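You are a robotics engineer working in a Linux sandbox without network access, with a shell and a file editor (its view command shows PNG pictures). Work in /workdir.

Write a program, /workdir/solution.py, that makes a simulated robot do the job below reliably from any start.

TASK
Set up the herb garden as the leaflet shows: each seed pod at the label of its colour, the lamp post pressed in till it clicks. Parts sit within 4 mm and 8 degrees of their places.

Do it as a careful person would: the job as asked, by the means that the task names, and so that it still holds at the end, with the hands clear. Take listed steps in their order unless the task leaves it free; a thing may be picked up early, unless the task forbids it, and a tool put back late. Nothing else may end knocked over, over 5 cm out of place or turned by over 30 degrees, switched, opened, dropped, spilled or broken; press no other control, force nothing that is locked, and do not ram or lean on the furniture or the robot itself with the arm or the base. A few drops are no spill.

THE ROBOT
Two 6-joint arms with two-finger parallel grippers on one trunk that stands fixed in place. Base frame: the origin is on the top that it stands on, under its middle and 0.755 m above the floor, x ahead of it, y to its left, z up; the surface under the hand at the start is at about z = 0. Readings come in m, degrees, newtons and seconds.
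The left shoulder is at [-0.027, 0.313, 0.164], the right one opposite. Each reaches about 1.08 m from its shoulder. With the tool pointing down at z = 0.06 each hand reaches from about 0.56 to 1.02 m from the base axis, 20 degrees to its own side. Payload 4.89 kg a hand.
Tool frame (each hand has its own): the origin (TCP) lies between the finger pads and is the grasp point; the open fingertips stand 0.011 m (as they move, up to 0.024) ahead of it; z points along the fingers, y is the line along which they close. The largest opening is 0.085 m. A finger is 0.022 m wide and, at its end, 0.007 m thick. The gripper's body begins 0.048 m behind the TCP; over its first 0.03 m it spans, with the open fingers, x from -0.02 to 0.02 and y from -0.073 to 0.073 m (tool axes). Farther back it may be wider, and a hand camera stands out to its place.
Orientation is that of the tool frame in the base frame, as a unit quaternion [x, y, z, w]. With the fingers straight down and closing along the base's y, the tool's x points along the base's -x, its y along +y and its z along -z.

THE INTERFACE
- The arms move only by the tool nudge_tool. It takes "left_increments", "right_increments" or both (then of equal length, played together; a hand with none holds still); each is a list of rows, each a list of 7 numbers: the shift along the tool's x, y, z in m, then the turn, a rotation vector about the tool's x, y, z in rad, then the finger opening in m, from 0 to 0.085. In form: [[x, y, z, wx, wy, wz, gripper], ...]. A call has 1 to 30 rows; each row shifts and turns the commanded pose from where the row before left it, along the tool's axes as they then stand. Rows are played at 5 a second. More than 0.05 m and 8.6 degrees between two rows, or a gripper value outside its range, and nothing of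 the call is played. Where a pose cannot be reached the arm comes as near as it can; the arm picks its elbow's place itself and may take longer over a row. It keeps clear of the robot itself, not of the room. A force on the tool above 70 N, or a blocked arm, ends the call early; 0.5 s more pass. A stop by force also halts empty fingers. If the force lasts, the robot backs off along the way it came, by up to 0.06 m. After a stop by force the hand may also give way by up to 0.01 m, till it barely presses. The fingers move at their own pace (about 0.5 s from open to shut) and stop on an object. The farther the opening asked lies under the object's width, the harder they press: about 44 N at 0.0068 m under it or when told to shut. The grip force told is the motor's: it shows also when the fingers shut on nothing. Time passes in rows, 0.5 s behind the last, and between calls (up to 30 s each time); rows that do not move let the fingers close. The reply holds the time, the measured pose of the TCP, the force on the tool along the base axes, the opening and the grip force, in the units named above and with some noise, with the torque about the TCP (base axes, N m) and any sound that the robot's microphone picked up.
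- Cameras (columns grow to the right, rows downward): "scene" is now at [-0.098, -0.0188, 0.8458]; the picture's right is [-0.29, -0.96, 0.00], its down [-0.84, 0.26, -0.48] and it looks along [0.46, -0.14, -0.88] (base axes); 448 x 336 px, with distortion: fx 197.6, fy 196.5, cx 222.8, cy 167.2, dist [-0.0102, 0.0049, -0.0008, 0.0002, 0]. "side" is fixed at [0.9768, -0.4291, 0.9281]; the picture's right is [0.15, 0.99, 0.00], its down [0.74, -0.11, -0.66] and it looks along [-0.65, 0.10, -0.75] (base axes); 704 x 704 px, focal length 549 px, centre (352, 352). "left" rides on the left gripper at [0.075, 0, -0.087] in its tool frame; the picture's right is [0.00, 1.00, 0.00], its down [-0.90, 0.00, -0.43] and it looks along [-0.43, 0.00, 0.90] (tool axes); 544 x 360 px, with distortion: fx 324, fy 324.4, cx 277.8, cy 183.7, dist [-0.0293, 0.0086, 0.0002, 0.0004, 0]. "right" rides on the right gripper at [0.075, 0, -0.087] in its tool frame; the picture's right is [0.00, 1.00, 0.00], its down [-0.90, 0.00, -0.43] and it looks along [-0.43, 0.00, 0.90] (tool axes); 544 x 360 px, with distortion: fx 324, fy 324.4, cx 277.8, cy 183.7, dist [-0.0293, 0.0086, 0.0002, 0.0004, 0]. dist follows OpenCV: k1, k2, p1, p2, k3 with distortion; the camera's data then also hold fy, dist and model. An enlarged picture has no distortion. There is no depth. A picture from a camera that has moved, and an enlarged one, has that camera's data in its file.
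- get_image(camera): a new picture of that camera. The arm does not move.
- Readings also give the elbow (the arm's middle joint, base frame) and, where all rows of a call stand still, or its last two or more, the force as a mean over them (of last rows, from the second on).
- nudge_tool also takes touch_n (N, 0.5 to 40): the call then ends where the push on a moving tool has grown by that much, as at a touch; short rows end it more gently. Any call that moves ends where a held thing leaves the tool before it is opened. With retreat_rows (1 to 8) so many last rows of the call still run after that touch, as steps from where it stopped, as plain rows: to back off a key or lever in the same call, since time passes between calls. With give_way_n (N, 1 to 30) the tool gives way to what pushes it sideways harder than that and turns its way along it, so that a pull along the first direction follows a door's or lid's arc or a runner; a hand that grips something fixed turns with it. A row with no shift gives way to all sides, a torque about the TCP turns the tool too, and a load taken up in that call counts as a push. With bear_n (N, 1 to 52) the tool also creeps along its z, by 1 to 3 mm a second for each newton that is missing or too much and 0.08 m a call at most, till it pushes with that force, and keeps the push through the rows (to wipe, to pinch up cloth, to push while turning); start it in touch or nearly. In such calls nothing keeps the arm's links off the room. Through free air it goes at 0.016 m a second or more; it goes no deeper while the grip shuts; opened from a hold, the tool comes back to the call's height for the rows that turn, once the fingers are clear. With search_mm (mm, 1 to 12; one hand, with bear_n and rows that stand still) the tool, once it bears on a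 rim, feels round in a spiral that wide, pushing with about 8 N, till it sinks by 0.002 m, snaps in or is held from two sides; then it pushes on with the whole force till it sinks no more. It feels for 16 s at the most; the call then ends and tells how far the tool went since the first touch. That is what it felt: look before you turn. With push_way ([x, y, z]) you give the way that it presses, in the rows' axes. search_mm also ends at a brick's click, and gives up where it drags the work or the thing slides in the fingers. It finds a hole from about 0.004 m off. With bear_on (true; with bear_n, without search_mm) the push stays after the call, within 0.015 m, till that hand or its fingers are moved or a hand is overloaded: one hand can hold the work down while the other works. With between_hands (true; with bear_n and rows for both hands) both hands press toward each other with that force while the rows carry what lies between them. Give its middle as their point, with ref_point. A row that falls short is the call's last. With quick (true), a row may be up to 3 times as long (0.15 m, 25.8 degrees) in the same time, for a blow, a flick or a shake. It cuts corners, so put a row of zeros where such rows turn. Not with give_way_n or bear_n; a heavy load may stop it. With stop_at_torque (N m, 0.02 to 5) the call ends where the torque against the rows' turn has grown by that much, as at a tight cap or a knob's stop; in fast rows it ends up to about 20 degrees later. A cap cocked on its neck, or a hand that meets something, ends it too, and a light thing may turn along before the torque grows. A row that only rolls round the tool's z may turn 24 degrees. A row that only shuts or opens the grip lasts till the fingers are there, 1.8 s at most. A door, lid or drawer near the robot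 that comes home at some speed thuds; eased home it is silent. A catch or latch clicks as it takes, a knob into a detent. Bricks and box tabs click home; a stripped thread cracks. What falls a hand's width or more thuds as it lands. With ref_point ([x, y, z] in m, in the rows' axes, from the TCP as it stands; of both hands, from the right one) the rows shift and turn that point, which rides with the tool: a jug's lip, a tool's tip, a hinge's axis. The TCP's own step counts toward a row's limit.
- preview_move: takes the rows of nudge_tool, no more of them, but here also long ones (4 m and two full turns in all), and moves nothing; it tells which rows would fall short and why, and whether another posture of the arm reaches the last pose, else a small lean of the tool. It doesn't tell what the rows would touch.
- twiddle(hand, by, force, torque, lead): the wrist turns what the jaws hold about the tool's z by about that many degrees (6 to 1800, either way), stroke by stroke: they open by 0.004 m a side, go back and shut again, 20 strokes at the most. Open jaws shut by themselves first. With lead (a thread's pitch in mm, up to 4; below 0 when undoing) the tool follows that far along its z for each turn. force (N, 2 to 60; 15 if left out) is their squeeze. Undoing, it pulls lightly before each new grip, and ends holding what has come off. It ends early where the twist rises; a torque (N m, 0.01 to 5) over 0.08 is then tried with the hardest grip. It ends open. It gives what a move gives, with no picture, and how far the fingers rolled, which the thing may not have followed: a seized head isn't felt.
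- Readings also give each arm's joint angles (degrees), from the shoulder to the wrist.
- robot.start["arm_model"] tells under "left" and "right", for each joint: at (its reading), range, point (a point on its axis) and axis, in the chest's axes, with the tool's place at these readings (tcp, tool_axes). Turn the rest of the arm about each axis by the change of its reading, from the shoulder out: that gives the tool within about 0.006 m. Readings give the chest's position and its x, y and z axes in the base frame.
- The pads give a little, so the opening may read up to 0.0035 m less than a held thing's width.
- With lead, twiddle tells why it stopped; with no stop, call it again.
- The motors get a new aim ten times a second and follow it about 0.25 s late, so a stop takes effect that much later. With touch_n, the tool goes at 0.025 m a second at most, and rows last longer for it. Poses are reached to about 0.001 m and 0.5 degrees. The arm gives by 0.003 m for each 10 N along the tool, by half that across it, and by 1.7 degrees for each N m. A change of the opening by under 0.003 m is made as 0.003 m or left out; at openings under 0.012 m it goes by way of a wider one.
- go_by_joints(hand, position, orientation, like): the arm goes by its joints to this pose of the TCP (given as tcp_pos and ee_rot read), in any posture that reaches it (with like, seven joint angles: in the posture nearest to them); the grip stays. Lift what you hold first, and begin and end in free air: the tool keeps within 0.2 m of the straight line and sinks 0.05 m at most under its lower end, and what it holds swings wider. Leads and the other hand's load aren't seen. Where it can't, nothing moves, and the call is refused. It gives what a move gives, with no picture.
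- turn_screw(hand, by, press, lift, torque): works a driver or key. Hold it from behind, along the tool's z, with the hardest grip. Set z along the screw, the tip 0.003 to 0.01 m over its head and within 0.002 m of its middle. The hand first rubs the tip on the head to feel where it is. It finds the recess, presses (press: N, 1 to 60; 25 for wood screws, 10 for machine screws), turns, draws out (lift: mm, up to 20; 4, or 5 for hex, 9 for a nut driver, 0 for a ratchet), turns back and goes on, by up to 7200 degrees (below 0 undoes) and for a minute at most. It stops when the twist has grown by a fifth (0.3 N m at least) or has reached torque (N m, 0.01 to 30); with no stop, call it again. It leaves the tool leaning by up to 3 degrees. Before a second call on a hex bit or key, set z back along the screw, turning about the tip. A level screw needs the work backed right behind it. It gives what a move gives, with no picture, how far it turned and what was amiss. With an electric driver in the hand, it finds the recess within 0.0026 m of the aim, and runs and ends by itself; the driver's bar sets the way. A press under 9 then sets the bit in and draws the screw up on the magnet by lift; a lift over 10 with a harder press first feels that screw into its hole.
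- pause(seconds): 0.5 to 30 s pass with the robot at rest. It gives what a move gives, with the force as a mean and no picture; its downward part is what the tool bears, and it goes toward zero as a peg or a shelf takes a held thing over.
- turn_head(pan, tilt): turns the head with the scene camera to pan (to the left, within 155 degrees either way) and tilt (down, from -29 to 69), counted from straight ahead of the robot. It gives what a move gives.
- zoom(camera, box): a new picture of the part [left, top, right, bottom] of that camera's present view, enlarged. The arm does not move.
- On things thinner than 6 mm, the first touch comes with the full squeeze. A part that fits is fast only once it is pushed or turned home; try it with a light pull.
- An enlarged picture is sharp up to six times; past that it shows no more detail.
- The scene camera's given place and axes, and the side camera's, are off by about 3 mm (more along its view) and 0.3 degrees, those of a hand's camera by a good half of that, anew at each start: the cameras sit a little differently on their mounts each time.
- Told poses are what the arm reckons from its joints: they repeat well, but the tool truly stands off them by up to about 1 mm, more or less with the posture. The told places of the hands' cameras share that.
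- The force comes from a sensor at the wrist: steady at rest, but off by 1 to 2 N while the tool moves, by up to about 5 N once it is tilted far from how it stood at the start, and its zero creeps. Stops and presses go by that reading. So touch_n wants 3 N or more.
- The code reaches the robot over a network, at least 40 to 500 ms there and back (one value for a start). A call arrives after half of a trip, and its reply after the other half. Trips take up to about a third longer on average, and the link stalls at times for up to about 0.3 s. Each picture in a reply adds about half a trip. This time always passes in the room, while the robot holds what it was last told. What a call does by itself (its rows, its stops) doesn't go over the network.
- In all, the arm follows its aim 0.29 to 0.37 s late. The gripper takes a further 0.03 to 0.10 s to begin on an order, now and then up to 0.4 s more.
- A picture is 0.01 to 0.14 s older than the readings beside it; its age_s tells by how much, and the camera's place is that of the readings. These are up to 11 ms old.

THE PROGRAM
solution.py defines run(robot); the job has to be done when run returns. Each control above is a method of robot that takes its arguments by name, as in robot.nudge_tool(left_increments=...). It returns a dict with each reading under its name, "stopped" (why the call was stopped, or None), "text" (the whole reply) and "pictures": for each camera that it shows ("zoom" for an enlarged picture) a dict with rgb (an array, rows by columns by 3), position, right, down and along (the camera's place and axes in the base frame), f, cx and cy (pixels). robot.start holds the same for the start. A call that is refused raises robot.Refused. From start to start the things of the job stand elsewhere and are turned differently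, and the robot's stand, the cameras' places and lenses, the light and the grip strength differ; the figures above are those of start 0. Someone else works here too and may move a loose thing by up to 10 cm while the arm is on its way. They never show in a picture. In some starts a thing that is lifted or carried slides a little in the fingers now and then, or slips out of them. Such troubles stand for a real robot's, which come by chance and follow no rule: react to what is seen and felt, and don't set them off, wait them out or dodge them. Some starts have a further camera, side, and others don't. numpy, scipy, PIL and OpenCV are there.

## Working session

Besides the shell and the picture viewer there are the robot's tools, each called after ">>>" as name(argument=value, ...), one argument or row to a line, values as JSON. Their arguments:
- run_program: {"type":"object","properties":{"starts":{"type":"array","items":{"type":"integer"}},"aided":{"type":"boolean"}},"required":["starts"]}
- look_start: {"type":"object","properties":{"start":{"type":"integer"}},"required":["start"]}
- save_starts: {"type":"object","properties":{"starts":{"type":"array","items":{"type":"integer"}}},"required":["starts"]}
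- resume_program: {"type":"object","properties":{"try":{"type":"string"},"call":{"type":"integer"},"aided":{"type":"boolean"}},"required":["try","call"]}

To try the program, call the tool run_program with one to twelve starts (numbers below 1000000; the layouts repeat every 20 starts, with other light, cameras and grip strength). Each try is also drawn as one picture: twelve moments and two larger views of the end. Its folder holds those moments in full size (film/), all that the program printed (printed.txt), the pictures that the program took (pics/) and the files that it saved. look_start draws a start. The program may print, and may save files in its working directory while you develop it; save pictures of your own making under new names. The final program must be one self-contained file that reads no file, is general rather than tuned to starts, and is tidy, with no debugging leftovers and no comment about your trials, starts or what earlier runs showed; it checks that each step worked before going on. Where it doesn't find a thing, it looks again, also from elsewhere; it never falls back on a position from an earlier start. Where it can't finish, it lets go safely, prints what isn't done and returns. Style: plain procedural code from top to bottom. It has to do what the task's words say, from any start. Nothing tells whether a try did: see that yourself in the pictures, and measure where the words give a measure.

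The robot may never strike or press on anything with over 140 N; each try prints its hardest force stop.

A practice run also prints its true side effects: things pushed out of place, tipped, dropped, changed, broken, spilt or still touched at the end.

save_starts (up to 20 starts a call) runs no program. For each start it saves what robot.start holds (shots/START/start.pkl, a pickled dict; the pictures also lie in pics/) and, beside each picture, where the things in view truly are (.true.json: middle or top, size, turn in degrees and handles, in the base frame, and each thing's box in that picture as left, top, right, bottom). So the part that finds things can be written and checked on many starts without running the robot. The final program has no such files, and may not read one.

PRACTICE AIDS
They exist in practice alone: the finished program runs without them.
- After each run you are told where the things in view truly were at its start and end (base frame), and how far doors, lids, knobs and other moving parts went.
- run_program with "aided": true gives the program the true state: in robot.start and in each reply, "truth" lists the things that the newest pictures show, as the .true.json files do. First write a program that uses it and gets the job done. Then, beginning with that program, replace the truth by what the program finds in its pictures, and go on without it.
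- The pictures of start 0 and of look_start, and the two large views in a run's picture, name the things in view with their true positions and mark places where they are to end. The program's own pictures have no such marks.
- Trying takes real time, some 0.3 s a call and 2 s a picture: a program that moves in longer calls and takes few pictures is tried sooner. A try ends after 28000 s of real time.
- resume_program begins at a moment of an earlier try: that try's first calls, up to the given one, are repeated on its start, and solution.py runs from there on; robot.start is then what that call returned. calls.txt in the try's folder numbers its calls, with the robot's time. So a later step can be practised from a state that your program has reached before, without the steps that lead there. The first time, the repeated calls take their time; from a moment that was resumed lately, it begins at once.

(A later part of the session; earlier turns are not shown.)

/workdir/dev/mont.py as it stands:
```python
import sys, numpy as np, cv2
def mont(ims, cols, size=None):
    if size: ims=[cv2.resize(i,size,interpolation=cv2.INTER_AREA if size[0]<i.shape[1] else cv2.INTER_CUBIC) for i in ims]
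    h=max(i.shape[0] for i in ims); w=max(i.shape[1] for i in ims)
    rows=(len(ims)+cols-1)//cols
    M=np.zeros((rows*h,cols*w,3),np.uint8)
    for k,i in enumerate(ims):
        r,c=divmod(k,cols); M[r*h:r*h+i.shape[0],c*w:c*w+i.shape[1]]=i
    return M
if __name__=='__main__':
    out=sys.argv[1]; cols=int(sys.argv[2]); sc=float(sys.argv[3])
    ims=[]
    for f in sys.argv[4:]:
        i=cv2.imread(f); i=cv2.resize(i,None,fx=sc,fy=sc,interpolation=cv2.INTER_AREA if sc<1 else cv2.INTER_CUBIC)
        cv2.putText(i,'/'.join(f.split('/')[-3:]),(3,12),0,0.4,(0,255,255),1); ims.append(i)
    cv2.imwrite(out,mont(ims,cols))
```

```bash
cd /workdir; cat src/d_work.py dev/debug.py dev/off.py
```

```text
# ---------------------------------------------------------------- taking and carrying a part

# Where the fingertips reach down to, the width there, the play to each side, the squeeze, and the hand's turns.
ALL_ROUND = range(0, 360, 15)
GRIPS = {
    "circulator": dict(tips=(0, 0, 28.8), width=10.2, play=6, squeeze=11, yaws=ALL_ROUND),
    "deck": dict(tips=(0, -46, 12), width=18, play=7, squeeze=18, yaws=(0, 180)),
    "gauge": dict(tips=(0, 0, 39), width=18.8, play=7, squeeze=8, yaws=ALL_ROUND),
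    "basket": dict(tips=(0, 0, 22), width=42.8, play=4.5, squeeze=5.5, yaws=ALL_ROUND),
    "pod": dict(tips=(0, 0, 32), width=24.9, play=6, squeeze=5.5, yaws=ALL_ROUND),
    "dome": dict(tips=(0, 0, 3), width=42.2, play=4, squeeze=5.5, yaws=ALL_ROUND),
    "post": dict(tips=(0, 0, 145), width=12, play=9, squeeze=12, yaws=(0, 180)),
    "lamp": dict(tips=(0, -6, 6), width=22.7, play=7, squeeze=22, yaws=(90, 270)),
}
# Up to this height a part ends sunk in what it goes into, so that the fingertips cannot follow it there.
SUNK = {"gauge": 50, "basket": 34, "pod": 43}


def grip_on(kind, yaw, lean):
    """A grip, with the hand's pose in the part's frame. A leaning hand brings its pads' lower corner nearer."""
    grip, aside = GRIPS[kind], min(4, abs(lean) / 5)
    point = np.add(grip["tips"], (0, 0, (11 - aside) * abs(np.sin(np.radians(lean)))))
    hand = tool(point, yaw, lean) @ pose((aside * np.sign(lean), 0, -fingertip(grip["width"])))
    return dict(grip, kind=kind, hand=hand)


def open_width(grip):
    return grip["width"] + 2 * grip["play"]


def short_of_seat(grip, held):
    """How high over its seat a part is when the fingertips are just clear of what it goes into."""
    tips = carried(inverse(held), [(x, 0, fingertip(grip["width"])) for x in (-11, 11)])
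    return max(0, SUNK.get(grip["kind"], -99) + 1.5 - tips[:, 2].min())


@functools.lru_cache
def hand_points(opening):
    boxes = [(b, 4) for b in finger_boxes(opening)] + [((-38, 38, -65, 65, -150, -48), 12),
                                                      ((45, 105, -30, 30, -120, -70), 12)]
    return np.vstack([box_edges(*b, pitch)[:, :3] for b, pitch in boxes])


def room_for(frame, grip, solids):
    """How near the open hand at this pose comes to the things about it, up to 8 mm."""
    points = hand_points(open_width(grip))
    points = points[points[:, 2] < fingertip(grip["width"]) - 2]
    return min(clearance(carried(frame, points), solids[gaps(frame[None, :3, 3], solids)[0] < 130]), 8)


def bystanders(hand, part):
    return [other for other in state["loose"][hand] + assembly() if other is not part]


def cells(points):
    return tuple(np.clip(points[:, :2] / 5 + 250, 0, 499).astype(int).T)


def skyline(hand, part):
    """A map of how high things stand, for carrying the part. Where a loose part is unaccounted for,
    it may stand anywhere. What lies behind the farthest parts is kept clear of."""
    ground = 40 if hand == "left" else 20
    for kind in KINDS[hand]:
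        if sum(other["kind"] == kind for other in state["loose"][hand]) < still_loose(kind):
            ground = max(ground, TRAY + SHAPES[kind]["height"])
    heights = np.maximum(ground, np.minimum(2 * (5 * (np.arange(500.0) - 250) - state["far"] - 65), 270))
    heights = np.tile(heights[:, None], 500)
    for other in bystanders(hand, part):
        points = carried(other["frame"], bulk(other["kind"]))
        np.maximum.at(heights, cells(points), points[:, 2])
    return cv2.dilate(heights, cv2.getStructuringElement(cv2.MORPH_ELLIPSE, (7, 7)))


def low_way(hand, part, held, start, end):
    """The poses of a way that carries the part just over all things, and ends at or above the end."""
    heights = skyline(hand, part)
    load = np.vstack([carried(held, bulk(part["kind"])), hand_points(GRIPS[part["kind"]]["width"])])
    path, needs = between(hand, start, end, 8, 2)[0], []
    for frame in path:
        points = carried(frame, load)
        needs.append(frame[2, 3] + 8 + (heights[cells(points)] - points[:, 2]).max())
    needs[0], needs[-1] = max(needs[0], start[2, 3]), max(needs[-1], end[2, 3])
    needs = np.maximum(needs[1:], needs[:-1])
    levels = np.minimum(np.maximum.accumulate(needs), np.maximum.accumulate(needs[::-1])[::-1])
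    levels = levels.max() - (levels.max() - levels) // 25 * 25
    way = []
    for level, legs in itertools.groupby(range(len(levels)), key=lambda leg: levels[leg]):
        legs = list(legs)
        way += [raised(frame, level - frame[2, 3]) for frame in (path[legs[0]], path[legs[-1] + 1])]
    return way


def empty_height(hand):
    """The height at which the empty hand crosses over everything."""
    return 50 + (TRAY + SHAPES["post"]["height"] if hand == "left" else 0) + 120 * (hand == "right") + 20


def first_in_reach(hand, part, options):
    """The cheapest of the options (cost, grip, the part's pose at the end) whose way the arm can go."""
    for cost, grip, end in sorted(options, key=lambda option: option[0])[:40]:
        pick, put = part["frame"] @ grip["hand"], end @ grip["hand"]
        way = way_over(state["aim"][hand], pick, empty_height(hand))
        if reachable(hand, way + low_way(hand, part, inverse(grip["hand"]), pick, put) + [put]):
            dbg('plan', part['kind'], 'at', part['frame'][:3, 3], 'cost', cost, 'tilts', 180 - tilt_of(pick), 180 - tilt_of(put), 'turns', wrist_turn(hand, pick), wrist_turn(hand, put))  # dbg
            return grip, end
        dbg('unreachable', pick[:3, 3], put[:3, 3], 180 - tilt_of(pick), 180 - tilt_of(put))  # dbg
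    return None, None


def plan(hand, part, goal):
    """Choose the grip on the part and its pose at the goal: in reach, with room and with little turning."""
    kind, period = part["kind"], SHAPES[part["kind"]]["period"]
    solids, options = solids_of(bystanders(hand, part)), []
    for lean in (0, 10, 20, 30, -20):
        grips = {yaw: grip_on(kind, yaw, lean) for yaw in GRIPS[kind]["yaws"]}
        ends = [[], []]
        for yaw, grip in grips.items():
            release = raised(goal, short_of_seat(grip, inverse(grip["hand"])))
            for end, at in zip(ends, (part["frame"] @ grip["hand"], release @ grip["hand"])):
                end += [(yaw, at, room_for(at, grip, solids))] if in_reach(hand, at) else []
        for (yaw, pick, room), (other_yaw, put, other_room) in itertools.product(*ends):
            if period == 0 or (yaw - other_yaw) % period == 0:
                turning = turn_between(hand, state["aim"][hand], pick) + turn_between(hand, pick, put)
                cost = turning / 120 + abs(lean) / 8 - min(room, other_room) - 0.3 * (room + other_room)
                cost += 3 * (lean < 0) + 6 * (kind == "lamp" and yaw == 90)
                options.append((cost, grips[yaw], goal @ pose(yaw=other_yaw - yaw)))
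    return first_in_reach(hand, part, options)


def holding(hand, grip):
    return state["reading"][hand + "_grip_force"] > 4 and abs(width_of(hand) - grip["width"] + 1) < 3


def hover_height(part, grip):
    """How far over its grip the hand is well clear of the part."""
    tips = carried(part["frame"] @ grip["hand"], (0, 0, fingertip(grip["width"])))
    return carried(part["frame"], bulk(part["kind"]))[:, 2].max() - tips[2] + 25


def hover_over(hand, part, grip):
    above = raised(part["frame"] @ grip["hand"], hover_height(part, grip))
    return travel(hand, above, empty_height(hand), min(WIDE, open_width(grip) + 20))


def confirm(hand, part):
    """Look at an upright part from just above it. Returns whether it is there."""
    kind, others = part["kind"], solids_of(bystanders(hand, part))
    view = look(hand, corners(kind, part["frame"], 8))
    frame, quality = spot(view, kind, part["frame"], 8, others, 3)
    dbg('hover', kind, frame[:3, 3], 'moved', untwist(inverse(part['frame']) @ frame), quality)  # dbg
    if quality < 0.45 or not looks_like(view, kind, frame):
        return False
    frame[2, 3] = TRAY * (frame[2, 3] > 3.5)
    part["frame"] = fit([view], kind, frame, (5, 5, 0.1, 0.1, 0.1, 3), 2, others)[0]
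    return True


def grasp(hand, part, grip):
    """Come down on the part and shut the fingers. Returns its pose in the hand, or None."""
    pick, hover = part["frame"] @ grip["hand"], hover_height(part, grip)
    move(hand, raised(pick, hover - 15), opening=open_width(grip))
    if move(hand, pick, stride=5, touch_n=5) or measured(hand)[2, 3] < pick[2, 3] + 2.5:
        set_fingers(hand, max(0, grip["width"] - grip["squeeze"]))
        dbg('grip', width_of(hand), state['reading'][hand + '_grip_force'], untwist(inverse(pick) @ measured(hand)), state['reading'][hand + '_wrist_force'])  # dbg
        if holding(hand, grip):
            held = inverse(measured(hand)) @ part["frame"]
            held[1, 3] -= carried(held, grip["tips"])[1]
            return held
    let_go(hand, grip, hover)
    return None


def let_go(hand, grip, rise):
    set_fingers(hand, open_width(grip))
    move(hand, raised(state["aim"][hand], rise), stride=15)


def carry(hand, part, grip, held, frame):
    """Carry the held part to this pose, or as low over it as is safe. Returns whether it is still held."""
    way = low_way(hand, part, held, state["aim"][hand], frame @ inverse(held))
    dbg('way', np.array([w[2, 3] for w in way]) - inverse(held)[2, 3])  # dbg
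    return move(hand, *way, stride=22) and holding(hand, grip)


def held_pose(hand, view, kind, held):
    """Where the part sits in the hand, as the picture shows it: it may have slid or turned between the pads."""
    at = measured(hand)
    pads, guess = at @ pose((0, 0, fingertip(width_of(hand)) - 10)), at @ held
    spin = 3 if kind == "circulator" else 0.4
    frame, kept = fit([view], kind, guess, (0.7, 0.4, 0.25, 0.2, 0.3, spin), 1.5, pivot=pads, least=2)
    step = np.degrees(1.3 / max(SHAPES[kind]["size"], SHAPES[kind]["height"]))
    starts = [pads @ twist((0, 0, 0, 0, swing, turn)) @ inverse(pads) @ guess
              for swing in np.arange(-(14 // step), 14 // step + 1) * step
              for turn in (np.arange(-15, 16, 2.5) if kind == "circulator" else [0])]
    rough = sweep(view, kind, starts, grid(14, 1, at[:3, 0], at[:3, 2]), 1, view["fingers"], 4)
    fits = [fit([view], kind, start, (2, 0.4, 1, 0.5, 2, spin), 1.5, pivot=pads, least=2) for start in [guess] + rough]
    slid, better = max(fits, key=lambda hit: hit[1])
    dbg('in hand', untwist(inverse(pads) @ frame @ inverse(guess) @ pads), 2 * kept, *(['SLID', untwist(inverse(pads) @ slid @ inverse(guess) @ pads)] if better > 1.25 * kept else []), 2 * better)  # dbg
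    return inverse(at) @ (slid if better > 1.25 * kept else frame)


# ---------------------------------------------------------------- putting a part in its place

def step_of(name, kind, on, point, entry, hole=None):
    """A step: its part ends at the point in the frame of what it goes on, having gone in by entry."""
    return dict(name=name, kind=kind, on=on, offset=pose(point), entry=entry, hole=hole,
                hand="left" if kind in KINDS["left"] else "right")


STEPS = ([step_of("circulator", "circulator", "tank", (*PEN, 8), 7.8), step_of("deck", "deck", "tank", (0, 0, 70), 6),
          step_of("gauge", "gauge", "deck", (*GAUGE_HOLE, -39), 50)]
         + [step_of(f"{kind} {hole + 1}", kind, "deck", (*HOLES[hole], z), entry, hole)
            for kind, z, entry in (("basket", -23, 34), ("pod", -19, 43), ("dome", 14, 23)) for hole in range(5)]
         + [step_of("post", "post", "tank", (*SOCKET, 20), 40), step_of("lamp", "lamp", "post", (0, 0, 168), 22)])
# The parts that fit closely, and what is looked at from near to line them up.
MARKS = {"circulator": "pen", "gauge": "deck", "post": "socket", "lamp": "post"}


def goal_of(step):
    return frame_of(step["on"]) @ step["offset"]


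def height_over(hand, held, goal):
    return (inverse(goal) @ measured(hand) @ held)[2, 3]


def sink_to(hand, held, goal, height, stride, touch):
    """Lower the held part straight to that height over its goal. Returns whether it touched nothing."""
    drop = goal[:3, 2] * (height - height_over(hand, held, goal))
    clear = move(hand, shifted(state["aim"][hand], drop), stride=stride, touch_n=touch)
    dbg('  at', height, untwist(inverse(goal) @ measured(hand) @ held), state['reading'][hand + '_wrist_force'])  # dbg
    return clear


def sink_home(hand, held, goal, short):
    """Lower the part that has entered its place till it rests, or till the fingertips can go no farther."""
    if short > 0:
        sink_to(hand, held, goal, short, 5, 6)
    elif height_over(hand, held, goal) < 8 or sink_to(hand, held, goal, 4, 5, 7):
        sink_to(hand, held, goal, -3, 1.3, 4)


def bear(hand, force, **options):
    """Push straight down with this force. Returns whether a click was heard."""
    way = (measured(hand)[:3, :3].T @ (0, 0, -1)).tolist()
    play(hand, [[0.0] * 6 + [state["opening"][hand] / 1000]] * 8, bear_n=force, push_way=way, **options)
    return "click" in state["reading"]["text"]


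def line_up(hand, step, part, grip, held, turn):
    """Bring the held part just over its place, correcting by sight. Returns its pose in the hand and its goal."""
    kind = step["kind"]
    over = step["entry"] + (36 if kind == "lamp" else 8)
    for _ in range(3):
        if not carry(hand, part, grip, held, goal_of(step) @ turn @ pose((0, 50 * (kind == "deck"), over))):
            return None
        view = look(hand)
        held = held_pose(hand, view, kind, held)
        if sight_garden(view, solids_of([dict(kind=kind, frame=measured(hand) @ held)])):
            break
        find_garden(hand)
    else:
        return None
    goal = goal_of(step) @ turn
    if not move(hand, raised(goal, over) @ inverse(held), stride=22) or not holding(hand, grip):
        return None
    if kind in MARKS:
        mark = MARKS[kind]
        view = look(hand, np.vstack([corners(kind, raised(goal, z), 12)[::2] for z in (step["entry"], over + 30)]))
        held = held_pose(hand, view, kind, held)
        others = solids_of([dict(kind=kind, frame=measured(hand) @ held)] + assembly(without=("tank", step["on"])))
        guess = frame_of(mark) if mark == step["on"] else goal_of(step) @ pose((0, 0, -step["offset"][2, 3]))
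        if kind in ("post", "lamp"):
            frame, quality = spot(view, mark, guess, 4, others, 0.1, 0.15)
        else:
            frame, quality = fit([view], mark, guess, (1, 1, 0.1, 0.05, 0.05, 0.2), 1.2, others, least=0.1)
        dbg('mark', mark, untwist(inverse(guess) @ frame), quality)  # dbg
        if quality > 0.45:
            goal = frame @ inverse(guess) @ goal
    return held, goal


def put(hand, step, part, grip, held, turn):
    """Put the held part in its place. Returns whether it is in."""
    kind, entry = step["kind"], step["entry"]
    for _ in range(4):
        lined_up = line_up(hand, step, part, grip, held, turn)
        if lined_up is None:
            return False
        held, goal = lined_up
        if kind in ("post", "lamp"): checkpoint('over' + kind, held=held, goal=goal)  # dbg
        short = short_of_seat(grip, held)
        entered = (all(move(hand, goal @ pose((0, 0, entry + gap)) @ inverse(held), stride=2.5, touch_n=4)
                       for gap in (5, 2)[kind not in MARKS:]) and sink_to(hand, held, goal, entry - 4, 1.5, 5))
        if not entered and holding(hand, grip) and kind in MARKS and abs(height_over(hand, held, goal) - entry) < 3:
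            bear(hand, 9, search_mm=3)
            dbg('  felt', untwist(inverse(goal) @ measured(hand) @ held), state['reading'][hand + '_wrist_force'])  # dbg
        if holding(hand, grip) and height_over(hand, held, goal) < entry - 2.5:
            sink_home(hand, held, goal, short)
            if kind == "post":
                for force in (15, 25, 35, 48):
                    clicked = bear(hand, force)
                    dbg('  press', force, untwist(inverse(goal) @ measured(hand) @ held), state['reading'][hand + '_wrist_force'])  # dbg
                    if clicked:
                        return True
                return False
            if height_over(hand, held, goal) < short + (1.6 if kind == "deck" else 3):
                return True
        if not holding(hand, grip):
            return False
    return False


def seated(hand, step, turn):
    """Check by sight that the part sits in its place, and note it there."""
    kind, goal = step["kind"], goal_of(step) @ turn
    view = look(hand, corners(kind, goal, 20))
    frame, quality = spot(view, kind, goal, 5, solids_of(assembly()), 0.3, 0.2)
    miss = untwist(inverse(goal) @ frame)
    dbg('check', miss, quality)  # dbg
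    if quality < 0.45 or np.linalg.norm(miss[:3]) > 4:
        return False
    frame[2, 3] = goal[2, 3]
    offset = inverse(state["tank"]) @ (frame if kind in ("deck", "post") else goal)
    state["placed"][step["name"]] = dict(kind=kind, offset=offset)
    return True


def install(step):
    """Find the step's part, take it and put it in its place, trying again where that fails."""
    hand, kind, doubts = step["hand"], step["kind"], []
    for _ in range(6):
        part = survey(hand, step, doubts)
        if part is None:
            raise Unfinished(f"the {step['name']} was not found")
        grip, end = plan(hand, part, goal_of(step))
        held = grasp(hand, part, grip) if grip and hover_over(hand, part, grip) and confirm(hand, part) else None
        if held is None:
            doubts.append(part["frame"])
            continue
        turn = inverse(goal_of(step)) @ end
        if put(hand, step, part, grip, held, turn):
            let_go(hand, grip, hover_height(dict(part, frame=end), grip))
            move(hand, raised(state["aim"][hand], 40), opening=WIDE)
            if seated(hand, step, turn):
                return
            raise Unfinished(f"the {step['name']} does not sit right")
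        elif holding(hand, grip):
            raise Unfinished(f"the {step['name']} did not go in")
        else:
            dbg('LOST')  # dbg
            move(hand, raised(state["aim"][hand], 60), opening=WIDE)
    raise Unfinished(f"the {step['name']} could not be put in")


def change_to(hand):
    """Clear the other arm away. At a hand's first turn, find the garden with its camera and calibrate that."""
    park("left" if hand == "right" else "right")
    if hand not in state["calibrated"]:
        for attempt in range(3):
            if attempt or "tank" not in state:
                find_garden(hand)
            if calibrate(hand):
                state["calibrated"].append(hand)
                return
        raise Unfinished(f"the {hand} camera could not be calibrated")


def run(robot):
    begin(robot)
    restore()  # dbg
    try:
        for step in STEPS:
            if step["name"] in state["placed"]: continue  # dbg
            print(step["name"])
            if step["hand"] != state["busy"]:
                change_to(step["hand"])
                state["busy"] = step["hand"]
            if step["kind"] == "pod" and "labels" not in state:
                state["labels"] = read_labels(step["hand"])
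            install(step)
            checkpoint(step["name"])  # dbg
        park(state["busy"])
        print("The herb garden is set up.")
    except Unfinished as reason:
        print(f"Stopped: {reason}. Not done:", ", ".join(s["name"] for s in STEPS if s["name"] not in state["placed"]))


# ---- debug hooks (dev only)
import pickle, time
np.set_printoptions(precision=2, suppress=True, linewidth=200)
LOG = []; VIEWS = []; LINES = []; _print = print
def print(*a): LINES.append(' '.join(map(str, a)))
_make_view, _fit, _play, _run = make_view, fit, play, run
def make_view(shot, mount, fingers):
    v = _make_view(shot, mount, fingers); v['id'] = len(VIEWS)
    VIEWS.append(dict(mount=mount, fingers=fingers, told=v['told'], f=shot['f'], cx=shot['cx'], reading={k: x for k, x in state['reading'].items() if k not in ('pictures', 'text', 'arm_model')}))
    return v
def fit(view, kind, frame, spread, reach=2.0, others=NOTHING, pivot=None, least=0.35):
    r = _fit(view, kind, frame, spread, reach, others, pivot, least)
    LOG.append(dict(view=view[-1]['id'], views=[v['id'] for v in view], kind=kind, guess=frame, result=r[0], q=r[1], others=others, spread=spread, reach=reach, pivot=pivot))
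    return r
def play(hand, rows, **options):
    ok = _play(hand, rows, **options); r = state['reading']
    extra = [l for l in r['text'].split('\n') if not l.startswith(('left_', 'right_', 'chest', 'head pan', 'time_s', 'left joints', 'right joints', 'truth'))]
    if extra: print('    [%s t=%.0f]' % (hand, r['time_s']), np.array(r[hand + '_tcp_pos']) * 1000, r[hand + '_wrist_force'], ' | '.join(extra).replace("; the commanded pose now lies on the row's line, as far along as the tool got", '').replace('the force on the tool changed by as much as was asked', 'TOUCH')[:330])
    return ok
def dbg(*a): print('  .', *[np.round(x, 2) if isinstance(x, (float, np.ndarray, np.floating)) else x for x in a], '(v%d t%.0f)' % (len(VIEWS) - 1, state['reading']['time_s']))
RESUME = None
def checkpoint(name, **more):
    d = {k: v for k, v in state.items() if k not in ('robot', 'reading')}; d['more'] = more
    d['lens'] = {h: dict(rgb=np.zeros(state['lens'][h]['rgb'].shape[:2] + (0,)), f=state['lens'][h]['f'], cx=state['lens'][h]['cx'], cy=state['lens'][h]['cy']) for h in SIDES}
    pickle.dump(d, open('cp_%s.pkl' % name.replace(' ', ''), 'wb')); print('  CP', name, 't=%.1f' % state['reading']['time_s'])
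def restore():
    if RESUME:
        import base64; state.update(pickle.loads(base64.b64decode(RESUME)))
def run(robot):
    try: _run(robot)
    finally:
        pickle.dump((VIEWS, LOG), open('log.pkl', 'wb'))
        open('log.txt', 'w').write('\n'.join(LINES) + '\n'); _print(LINES[-1][:90], '| cpu', round(time.process_time()), 'views', len(VIEWS))
import sys,json,glob,time,pickle
import numpy as np, cv2
np.set_printoptions(precision=2,suppress=True,linewidth=170)
exec(''.join(open(f).read() for f in sorted(glob.glob('/workdir/src/[a-z]_*.py'))))
def dbg(*a): print('  .', *[np.round(x, 2) if isinstance(x, (float, np.ndarray, np.floating)) else x for x in a])
sys.path.insert(0,'/workdir/dev')
from mont import mont
NOM=np.eye(4); NOM[:3,3]=(75,0,-87); NOM[:3,:3]=np.c_[[0,1,0],[-0.902,0,-0.4319],[-0.4319,0,0.902]]; NOM[:3,:3]=Rotation.from_matrix(NOM[:3,:3]).as_matrix()
def lv(f,mount=np.eye(4),w=85):
    c=json.load(open(f[:-4]+'.json')); rgb=cv2.imread(f)[...,::-1].copy()
    if 'dist' in c:
        K=np.array([[c['f'],0,c['cx']-.5],[0,c['fy'],c['cy']-.5],[0,0,1]]); K2=K.copy(); K2[1,1]=K[0,0]
        rgb=cv2.undistort(rgb,K,np.array(c['dist']),None,K2)
    c['rgb']=rgb
    v=make_view(c,mount,NOTHING); v['rgb']=rgb
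    v['fingers']=solids_at(np.array([box(*b) for b in finger_boxes(w)]),v['told']@inverse(NOM)); return v
def overlay(v,items,sc=2,crop=None,size=None):
    im=cv2.resize(np.ascontiguousarray(v['rgb'][...,::-1]),None,fx=sc,fy=sc,interpolation=cv2.INTER_CUBIC); al=[]
    for it in items:
        kind,T=it[:2]; oth=it[3] if len(it)>3 else NOTHING
        P,n,o,f,s=nearest_edges(v,kind,T,0.6,oth); u=project(v,P); ok=f&(abs(o)<np.maximum(.8,.5*s)); al.append(u)
        for p,k in zip(u,ok): cv2.circle(im,tuple(np.round((p+.5)*sc-.5).astype(int)),1,(255,0,255) if k else (0,255,255),-1)
        if len(it)>2 and len(u) and not crop: cv2.putText(im,str(it[2]),tuple(np.round(u.mean(0)*sc).astype(int)),0,0.45,(255,255,0),1)
    if crop and len(np.vstack(al)):
        u=np.vstack(al); lo=np.maximum(u.min(0)*sc-crop,0).astype(int); hi=(u.max(0)*sc+crop).astype(int); im=im[lo[1]:hi[1],lo[0]:hi[0]].copy()
    if size: s=size/max(im.shape[:2]); im=cv2.resize(im,None,fx=s,fy=s,interpolation=cv2.INTER_AREA)
    if crop and len(items[0])>2: cv2.putText(im,str(items[0][2]),(2,12),0,0.42,(255,255,0),1)
    return im
def load_run(d):
    """views and fits of a run"""
    d=glob.glob('/workdir/runs/'+d+'*')[-1] if not d.startswith('/') else d
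    V,L=pickle.load(open(d+'/log.pkl','rb')); fs=sorted(glob.glob(d+'/pics/*zoom.png'))
    def view(i):
        v=lv(fs[i+len(fs)-len(V)],V[i]['mount']); v['fingers']=V[i]['fingers']; v['reading']=V[i]['reading']; v['file']=fs[i+len(fs)-len(V)]; return v
    return view,V,L
import os
if os.path.exists('/workdir/tmp/a.png'): os.remove('/workdir/tmp/a.png')
state.update(placed={})
```

View /workdir/start0/pics/000_side.png

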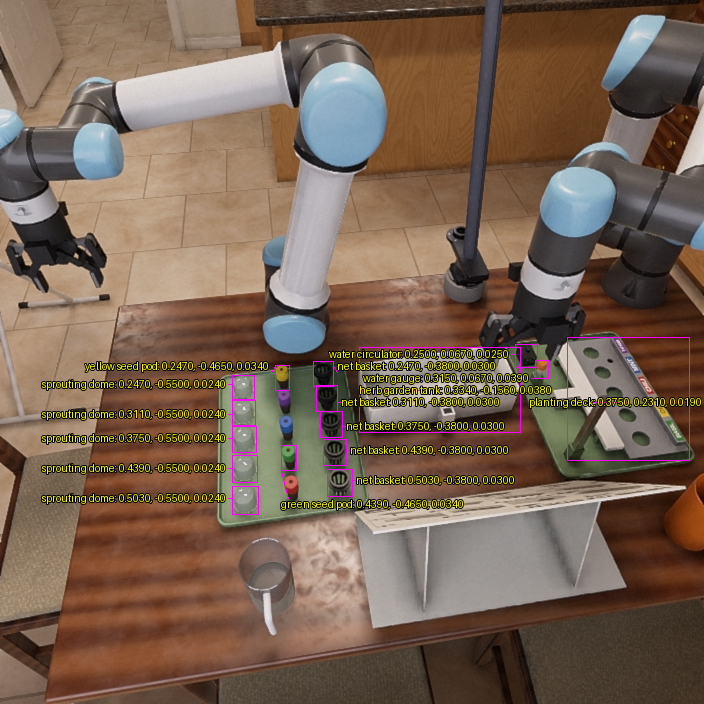

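```bash
cd /workdir; ls runs; ls runs/016_start0 runs/016_start0/film | head -70; cat runs/016_start0/log.txt | cut -c1-220 | head -120; nproc; free -g
```

```text
002_start0
003_start0
004_start0
005_start0
006_start0
007_start1
007_start10
007_start11
007_start12
007_start15
007_start17
007_start19
007_start3
007_start6
007_start9
008_start0
009_start0
010_start0
011_start0
012_start0
013_start0
014_start0
014_start1
014_start3
014_start6
015_start0
015_start1
015_start10
015_start3
015_start6
015_start9
016_start0
016_start1
016_start10
016_start3
016_start6
016_start9
017_start0
018_start0
019_start0
runs/016_start0:
calls.txt
cp_basket1.pkl
cp_basket2.pkl
cp_basket3.pkl
cp_basket4.pkl
cp_basket5.pkl
cp_circulator.pkl
cp_deck.pkl
cp_dome1.pkl
cp_dome2.pkl
cp_dome3.pkl
cp_dome4.pkl
cp_dome5.pkl
cp_gauge.pkl
cp_overpost.pkl
cp_pod1.pkl
cp_pod2.pkl
cp_pod3.pkl
cp_pod4.pkl
cp_pod5.pkl
film
film.png
log.pkl
log.txt
pics
printed.txt
solution.py

runs/016_start0/film:
00_0s.png
01_27s.png
02_72s.png
03_102s.png
04_154s.png
05_195s.png
06_278s.png
07_344s.png
08_474s.png
09_587s.png
10_765s.png
11_808s.png
circulator
  . cal left [-1.25 -0.54 -0.15 -0.06 -0.13 -0.03] [ 2.31 -0.13  0.02 -0.   -0.    0.08] 0.22 4 (v4 t26)
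  . seen dec(376,231)0.90 lam(376,87)0.98 pos(501,67)0.56 gau(316,67)0.47 cir(251,68)0.66 (v5 t30)
  . plan circulator at [250.58  67.69   6.42] cost -12.06 tilts 0.02 0.0 turns 132.19 50.13 (v5 t30)
  . hover circulator [250.65  67.08   5.66] moved [ 0.07 -0.61 -0.77 -0.02  0.01 -0.23] 0.97 (v6 t42)
  . grip 9.9 43.4 [0.55 0.07 0.16 0.01 0.15 0.21] [0.1, 0.6, 0.2] (v6 t48)
  . way [56.32 56.32 81.32 81.32] (v6 t48)
  . in hand [-0.17  0.11  0.06  0.    0.01  1.93] 0.3 0.31 (v7 t53)
  . garden [-0.27  0.   -0.03 -0.04  0.    0.01] 0.73 (v7 t53)
  . in hand [ 0.26 -0.37  0.09  0.04  0.12 -2.12] 0.38 0.38 (v8 t55)
  . mark pen [ 0.27 -0.34 -0.02  0.    0.   -0.04] 0.74 (v8 t55)
  .   at 3.8 [0.09 0.45 4.24 0.25 0.08 0.16] [0.2, 0.8, -0.1] (v8 t60)
    [left t=62] [307.1 -62.4  61.2] [0.2, 0.3, 0.1] stopped in row 7 (left hand): TOUCH
  .   at -3 [ 0.5   0.43 -0.06  0.14 -0.04  0.16] [0.2, 0.3, 0.1] (v8 t62)
  . check [ 0.27  0.3  -0.04  0.04  0.01 -0.01] 0.79 (v9 t67)
  CP circulator t=67.3
deck
  . seen dec(376,231)0.95 lam(375,87)1.00 pos(501,66)0.55 gau(315,68)0.52 (v10 t72)
  . plan deck at [375.73 230.75   5.75] cost -11.28 tilts 0.04 0.0 turns 1.45 148.57 (v10 t72)
  . hover deck [375.33 231.49   6.18] moved [ 0.4  -0.74  0.42  0.03  0.01  0.08] 0.97 (v11 t84)
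  . grip 17.9 43.8 [-0.41  0.57  0.05  0.23  0.04 -0.29] [0.5, -0.3, -0.4] (v11 t89)
  . way [ 47.17  47.17  97.17  97.17 197.17 197.17  97.17  97.17] (v11 t89)
  . in hand [-0.14  0.34  0.06  0.02  0.2  -0.14] 0.29 0.3 (v12 t100)
  . garden [-0.    0.02 -0.    0.    0.    0.07] 0.59 (v12 t100)
    [left t=106] [ 276.4 -158.3  110.2] [0.2, 0.6, -1.8] stopped in row 5 (left hand): TOUCH
  .   at 2 [ 1.05 -0.32  3.68 -0.14 -0.74  0.08] [0.2, 0.6, -1.8] (v12 t106)
  . way [84. 84.] (v12 t106)
  . in hand [ 0.13  0.3  -0.03  0.16  0.08  0.01] 0.28 0.28 (v13 t108)
  . garden [-0.   -0.25 -0.    0.    0.    0.  ] 0.53 (v13 t108)
  .   at 2 [-0.07  0.33  2.07  0.2  -0.33  0.07] [0.4, 0.6, -1.9] (v13 t114)
    [left t=115] [ 276.8 -157.2  105.5] [0.1, 0.5, -1.3] stopped in row 5 (left hand): TOUCH
  .   at -3 [-0.18  0.23 -0.73  0.2  -0.33  0.07] [0.1, 0.5, -1.3] (v13 t115)
  . check [-0.23  0.06 -0.67 -0.01 -0.09  0.08] 0.81 (v14 t120)
  CP deck t=119.8
gauge
  . seen lam(376,87)1.00 pos(501,66)0.59 gau(316,67)0.52 (v15 t125)
  . plan gauge at [315.79  67.5    6.03] cost -7.63 tilts 0.0 0.09 turns 66.09 75.0 (v15 t125)
  . hover gauge [314.92  66.85   7.28] moved [-0.87 -0.65  1.25 -0.   -0.03 -0.  ] 0.69 (v16 t133)
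  . grip 18.2 43.6 [ 0.39  0.27  0.   -0.16  0.01 -0.03] [0.1, 0.3, 0.0] (v16 t139)
  . way [ 53.71  53.71 103.71 103.71] (v16 t139)
  . in hand [ 0.06 -0.08  0.05  0.13 -0.26  0.  ] 0.63 0.64 (v17 t145)
  . garden [ 0.19 -0.1  -0.06  0.02  0.05  0.02] 0.78 (v17 t145)
  . in hand [ 0.07 -0.21  0.31  0.14 -0.62  0.  ] 0.79 0.79 (v18 t147)
  . mark deck [ 0.34  0.24 -0.16 -0.    0.06 -0.03] 0.91 (v18 t147)
  .   at 46 [ 0.14  0.16 45.48  0.02 -0.16 -0.27] [0.5, 0.8, 0.4] (v18 t152)
  .   at 12.31 [ 0.14  0.18 12.58  0.02 -0.16 -0.27] [0.8, 0.4, 0.0] (v18 t154)
  . check [-0.07  0.36 -0.03  0.01 -0.01  0.02] 0.79 (v19 t159)
  CP gauge t=159.1
basket 1
  . cal right [-0.01  1.17  1.83  0.09  0.03  0.06] [ 0.3  -0.12 -0.05  0.    0.   -0.23] 0.19 4 (v23 t188)
  . seen bas(440,-380)0.89 bas(504,-381)0.86 bas(376,-380)0.75 bas(311,-379)0.74 bas(247,-379)0.65 pod(503,-466)0.88 pod(439,-465)0.86 pod(375,-464)0.83 pod(247,-464)0.72 pod(312,-464)0.61 dom(247,-549)0.71 dom(311,-550)
  . plan basket at [ 503.59 -380.54    5.99] cost -9.01 tilts 0.01 0.09 turns 12.4 -35.42 (v24 t193)
  . hover basket [ 502.84 -379.94    7.55] moved [-0.74  0.6   1.56  0.    0.01 -0.  ] 0.88 (v25 t198)
  . grip 42.9 25.6 [ 0.47  0.04  0.15 -0.35  0.12 -0.12] [-1.1, 0.5, 1.0] (v25 t204)
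  . way [40.62 40.62 65.62 65.62 90.62 90.62] (v25 t204)
  . in hand [-0.37  0.14 -0.39  0.02 -0.37 -0.  ] 0.63 0.65 (v26 t212)
  . garden [-0.21 -0.11  0.13  0.04  0.09 -0.04] 0.83 (v26 t212)
  .   at 30 [-0.12  0.16 29.8  -0.04 -0.28 -0.05] [-0.9, -0.3, 0.5] (v26 t217)
  .   at 14.13 [ 0.09  0.47 15.1  -0.04 -0.28 -0.05] [-0.9, -0.4, -0.1] (v26 t218)
  . check [ 0.62  0.77  0.54 -0.   -0.03  0.04] 0.74 (v27 t223)
  CP basket 1 t=223.1
basket 2
  . seen bas(440,-380)0.89 bas(376,-380)0.77 bas(311,-379)0.73 bas(247,-379)0.65 pod(503,-465)0.88 pod(440,-465)0.86 pod(376,-465)0.81 pod(247,-464)0.70 pod(312,-465)0.63 dom(311,-549)0.66 dom(247,-549)0.64 dom(375,-550)
  . plan basket at [ 439.68 -380.05    6.2 ] cost -8.66 tilts 0.0 0.09 turns 14.51 -74.11 (v28 t228)
  . hover basket [ 438.99 -379.79    7.46] moved [-0.7   0.26  1.26 -0.01 -0.01 -0.  ] 0.85 (v29 t233)
  . grip 42.9 25.5 [ 0.05 -0.12  0.05  0.11  0.03  0.23] [-1.0, 0.1, 0.7] (v29 t238)
  . way [40.76 40.76 65.76 65.76 90.76 90.76] (v29 t238)
  . in hand [ 0.11  0.29 -0.29  0.01 -0.24  0.  ] 0.64 0.7 (v30 t245)
  . garden [ 0.34  0.11  0.07  0.01  0.1  -0.08] 0.93 (v30 t245)
  .   at 30 [-0.24 -0.1  30.41  0.19  0.04  0.33] [-0.8, 0.0, 0.6] (v30 t250)
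  .   at 13.89 [-0.29 -0.09 13.31  0.08 -0.    0.33] [-0.8, 0.4, 0.9] (v30 t252)
  . check [ 0.68 -1.02  0.56  0.   -0.02  0.03] 0.78 (v31 t256)
  CP basket 2 t=256.5
basket 3
  . seen bas(311,-379)0.76 bas(376,-380)0.75 bas(247,-379)0.64 pod(375,-465)0.90 pod(503,-465)0.89 pod(439,-465)0.82 pod(247,-464)0.73 pod(312,-465)0.58 dom(247,-549)0.73 dom(311,-550)0.58 dom(375,-550)0.54 dom(439,-550)
  . plan basket at [ 375.54 -379.73    6.38] cost -8.66 tilts 0.01 0.09 turns -12.39 -66.55 (v32 t262)
  . hover basket [ 374.98 -379.86    7.55] moved [-0.56 -0.13  1.17  0.01 -0.   -0.  ] 0.81 (v33 t266)
  . grip 42.6 25.4 [-0.72  0.03 -0.49  0.11 -0.    0.02] [-0.6, 0.0, 0.6] (v33 t272)
  . way [ 54.02  54.02  79.02  79.02 104.02 104.02] (v33 t272)
  . in hand [ 0.09  0.29 -0.52 -0.03 -0.08  0.  ] 0.57 0.63 (v34 t278)
  . garden [ 0.2   0.08  0.02  0.02  0.03 -0.05] 0.94 (v34 t278)
  .   at 30 [-0.17  0.09 30.31  0.12  0.23 -0.19] [-0.6, 0.5, 1.1] (v34 t283)
  .   at 13.54 [ 0.17 -0.01 13.31  0.12  0.23 -0.19] [-0.6, -0.2, 0.6] (v34 t285)
  . check [ 1.07  0.44  0.38 -0.01 -0.01  0.01] 0.76 (v35 t290)
  CP basket 3 t=289.5
basket 4
  . seen bas(311,-380)0.69 bas(247,-379)0.63 pod(503,-466)0.90 pod(375,-465)0.88 pod(439,-465)0.86 pod(247,-465)0.70 pod(312,-465)0.65 dom(247,-549)0.68 dom(311,-550)0.61 dom(439,-551)0.54 dom(375,-550)0.53 (v36 t294)
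  . plan basket at [ 311.47 -379.56    6.24] cost -7.31 tilts 10.0 10.07 turns 31.64 28.71 (v36 t294)
  . hover basket [ 311.   -379.6     7.39] moved [-0.47 -0.04  1.15 -0.   -0.01 -0.  ] 0.84 (v37 t299)
  . grip 41.0 16.9 [-0.06 -0.29  0.5  -0.27 -0.15  0.1 ] [-0.2, -0.8, 1.0] (v37 t304)
  . way [ 54.16  54.16  79.16  79.16 104.16 104.16] (v37 t304)
  . in hand [-0.36  0.22 -0.46  0.03 -0.05  0.02] 0.44 0.51 (v38 t310)
  . garden [-0.62  0.04  0.08 -0.02 -0.06  0.29] 0.95 (v38 t310)
  .   at 30 [ 0.25  0.43 30.22  0.08  0.04  0.11] [-0.5, -0.7, 0.7] (v38 t315)
  .   at 14.38 [ 0.39  0.26 14.02  0.08  0.04  0.11] [0.0, -0.4, 0.9] (v38 t317)
  . check [ 0.79  0.14  0.41  0.   -0.02  0.02] 0.84 (v39 t322)
  CP basket 4 t=321.6
basket 5
  . seen bas(247,-379)0.61 pod(503,-465)0.90 pod(439,-465)0.83 pod(375,-464)0.83 pod(247,-464)0.74 pod(312,-464)0.70 dom(247,-548)0.68 dom(311,-549)0.64 dom(439,-550)0.52 dom(375,-550)0.49 dom(503,-550)0.49 (v40 t325)
  . plan basket at [ 247.22 -379.      5.96] cost -5.88 tilts 19.99 19.94 turns 1.19 -36.48 (v40 t325)
  . hover basket [ 247.48 -380.08    7.15] moved [ 0.26 -1.07  1.19  0.   -0.    0.  ] 0.79 (v41 t330)
  . grip 42.6 24.9 [ 0.45 -0.24 -0.35  0.22  0.    0.06] [-1.3, -0.3, 1.2] (v41 t336)
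  . way [40.92 40.92 65.92 65.92 90.92 90.92] (v41 t336)
  . in hand [ 0.55  0.2  -0.48  0.01 -0.08  0.01] 0.6 0.62 (v42 t341)
  . garden [ 0.7   0.65 -0.    0.    0.01 -0.18] 0.89 (v42 t341)
  .   at 30 [-0.73  0.43 29.96  0.17 -0.17 -0.19] [-0.9, -0.8, 1.0] (v42 t346)
  .   at 13.67 [-0.3   0.35 13.96  0.17 -0.17 -0.19] [-0.6, -0.2, 1.9] (v42 t348)
  . check [-0.11 -1.23  0.32  0.    0.01 -0.01] 0.88 (v43 t353)
  CP basket 5 t=352.8
pod 1
  . garden [-0.14 -0.91  0.01  0.    0.02  0.07] 0.92 (v44 t356)
  . labels [ 110.86   50.23    6.69 -136.9   -78.63] (v44 t356)
  . seen pod(503,-466)0.90 pod(439,-465)0.87 pod(375,-465)0.87 pod(247,-464)0.73 pod(311,-465)0.66 dom(247,-549)0.68 dom(311,-550)0.62 dom(375,-550)0.59 dom(439,-551)0.47 dom(503,-551)0.46 (v45 t361)
  . plan pod at [ 439.39 -465.      6.17] cost -8.42 tilts 0.01 0.09 turns 27.26 -35.42 (v45 t361)
  . hover pod [ 439.13 -464.6     7.36] moved [-0.26  0.4   1.19  0.03  0.07 -0.01] 0.98 (v46 t364)
  . grip 24.7 25.5 [-0.31 -0.09  0.14 -0.07 -0.32 -0.08] [-0.6, -0.4, 1.1] (v46 t370)
  . way [ 51.91  51.91  76.91  76.91 101.91 101.91] (v46 t370)
  . in hand [ 0.13  0.15 -0.12 -0.01 -0.02  0.  ] 0.73 0.76 (v47 t379)
  . garden [-0.35 -0.21  0.05  0.01  0.04  0.08] 0.96 (v47 t379)
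  .   at 39 [-0.05 -0.06 39.44 -0.09  0.06  0.19] [-0.8, 0.0, 0.7] (v47 t384)
2
               total        used        free      shared  buff/cache   available
Mem:               3           0           3           0           0           3
Swap:              0           0           0
```

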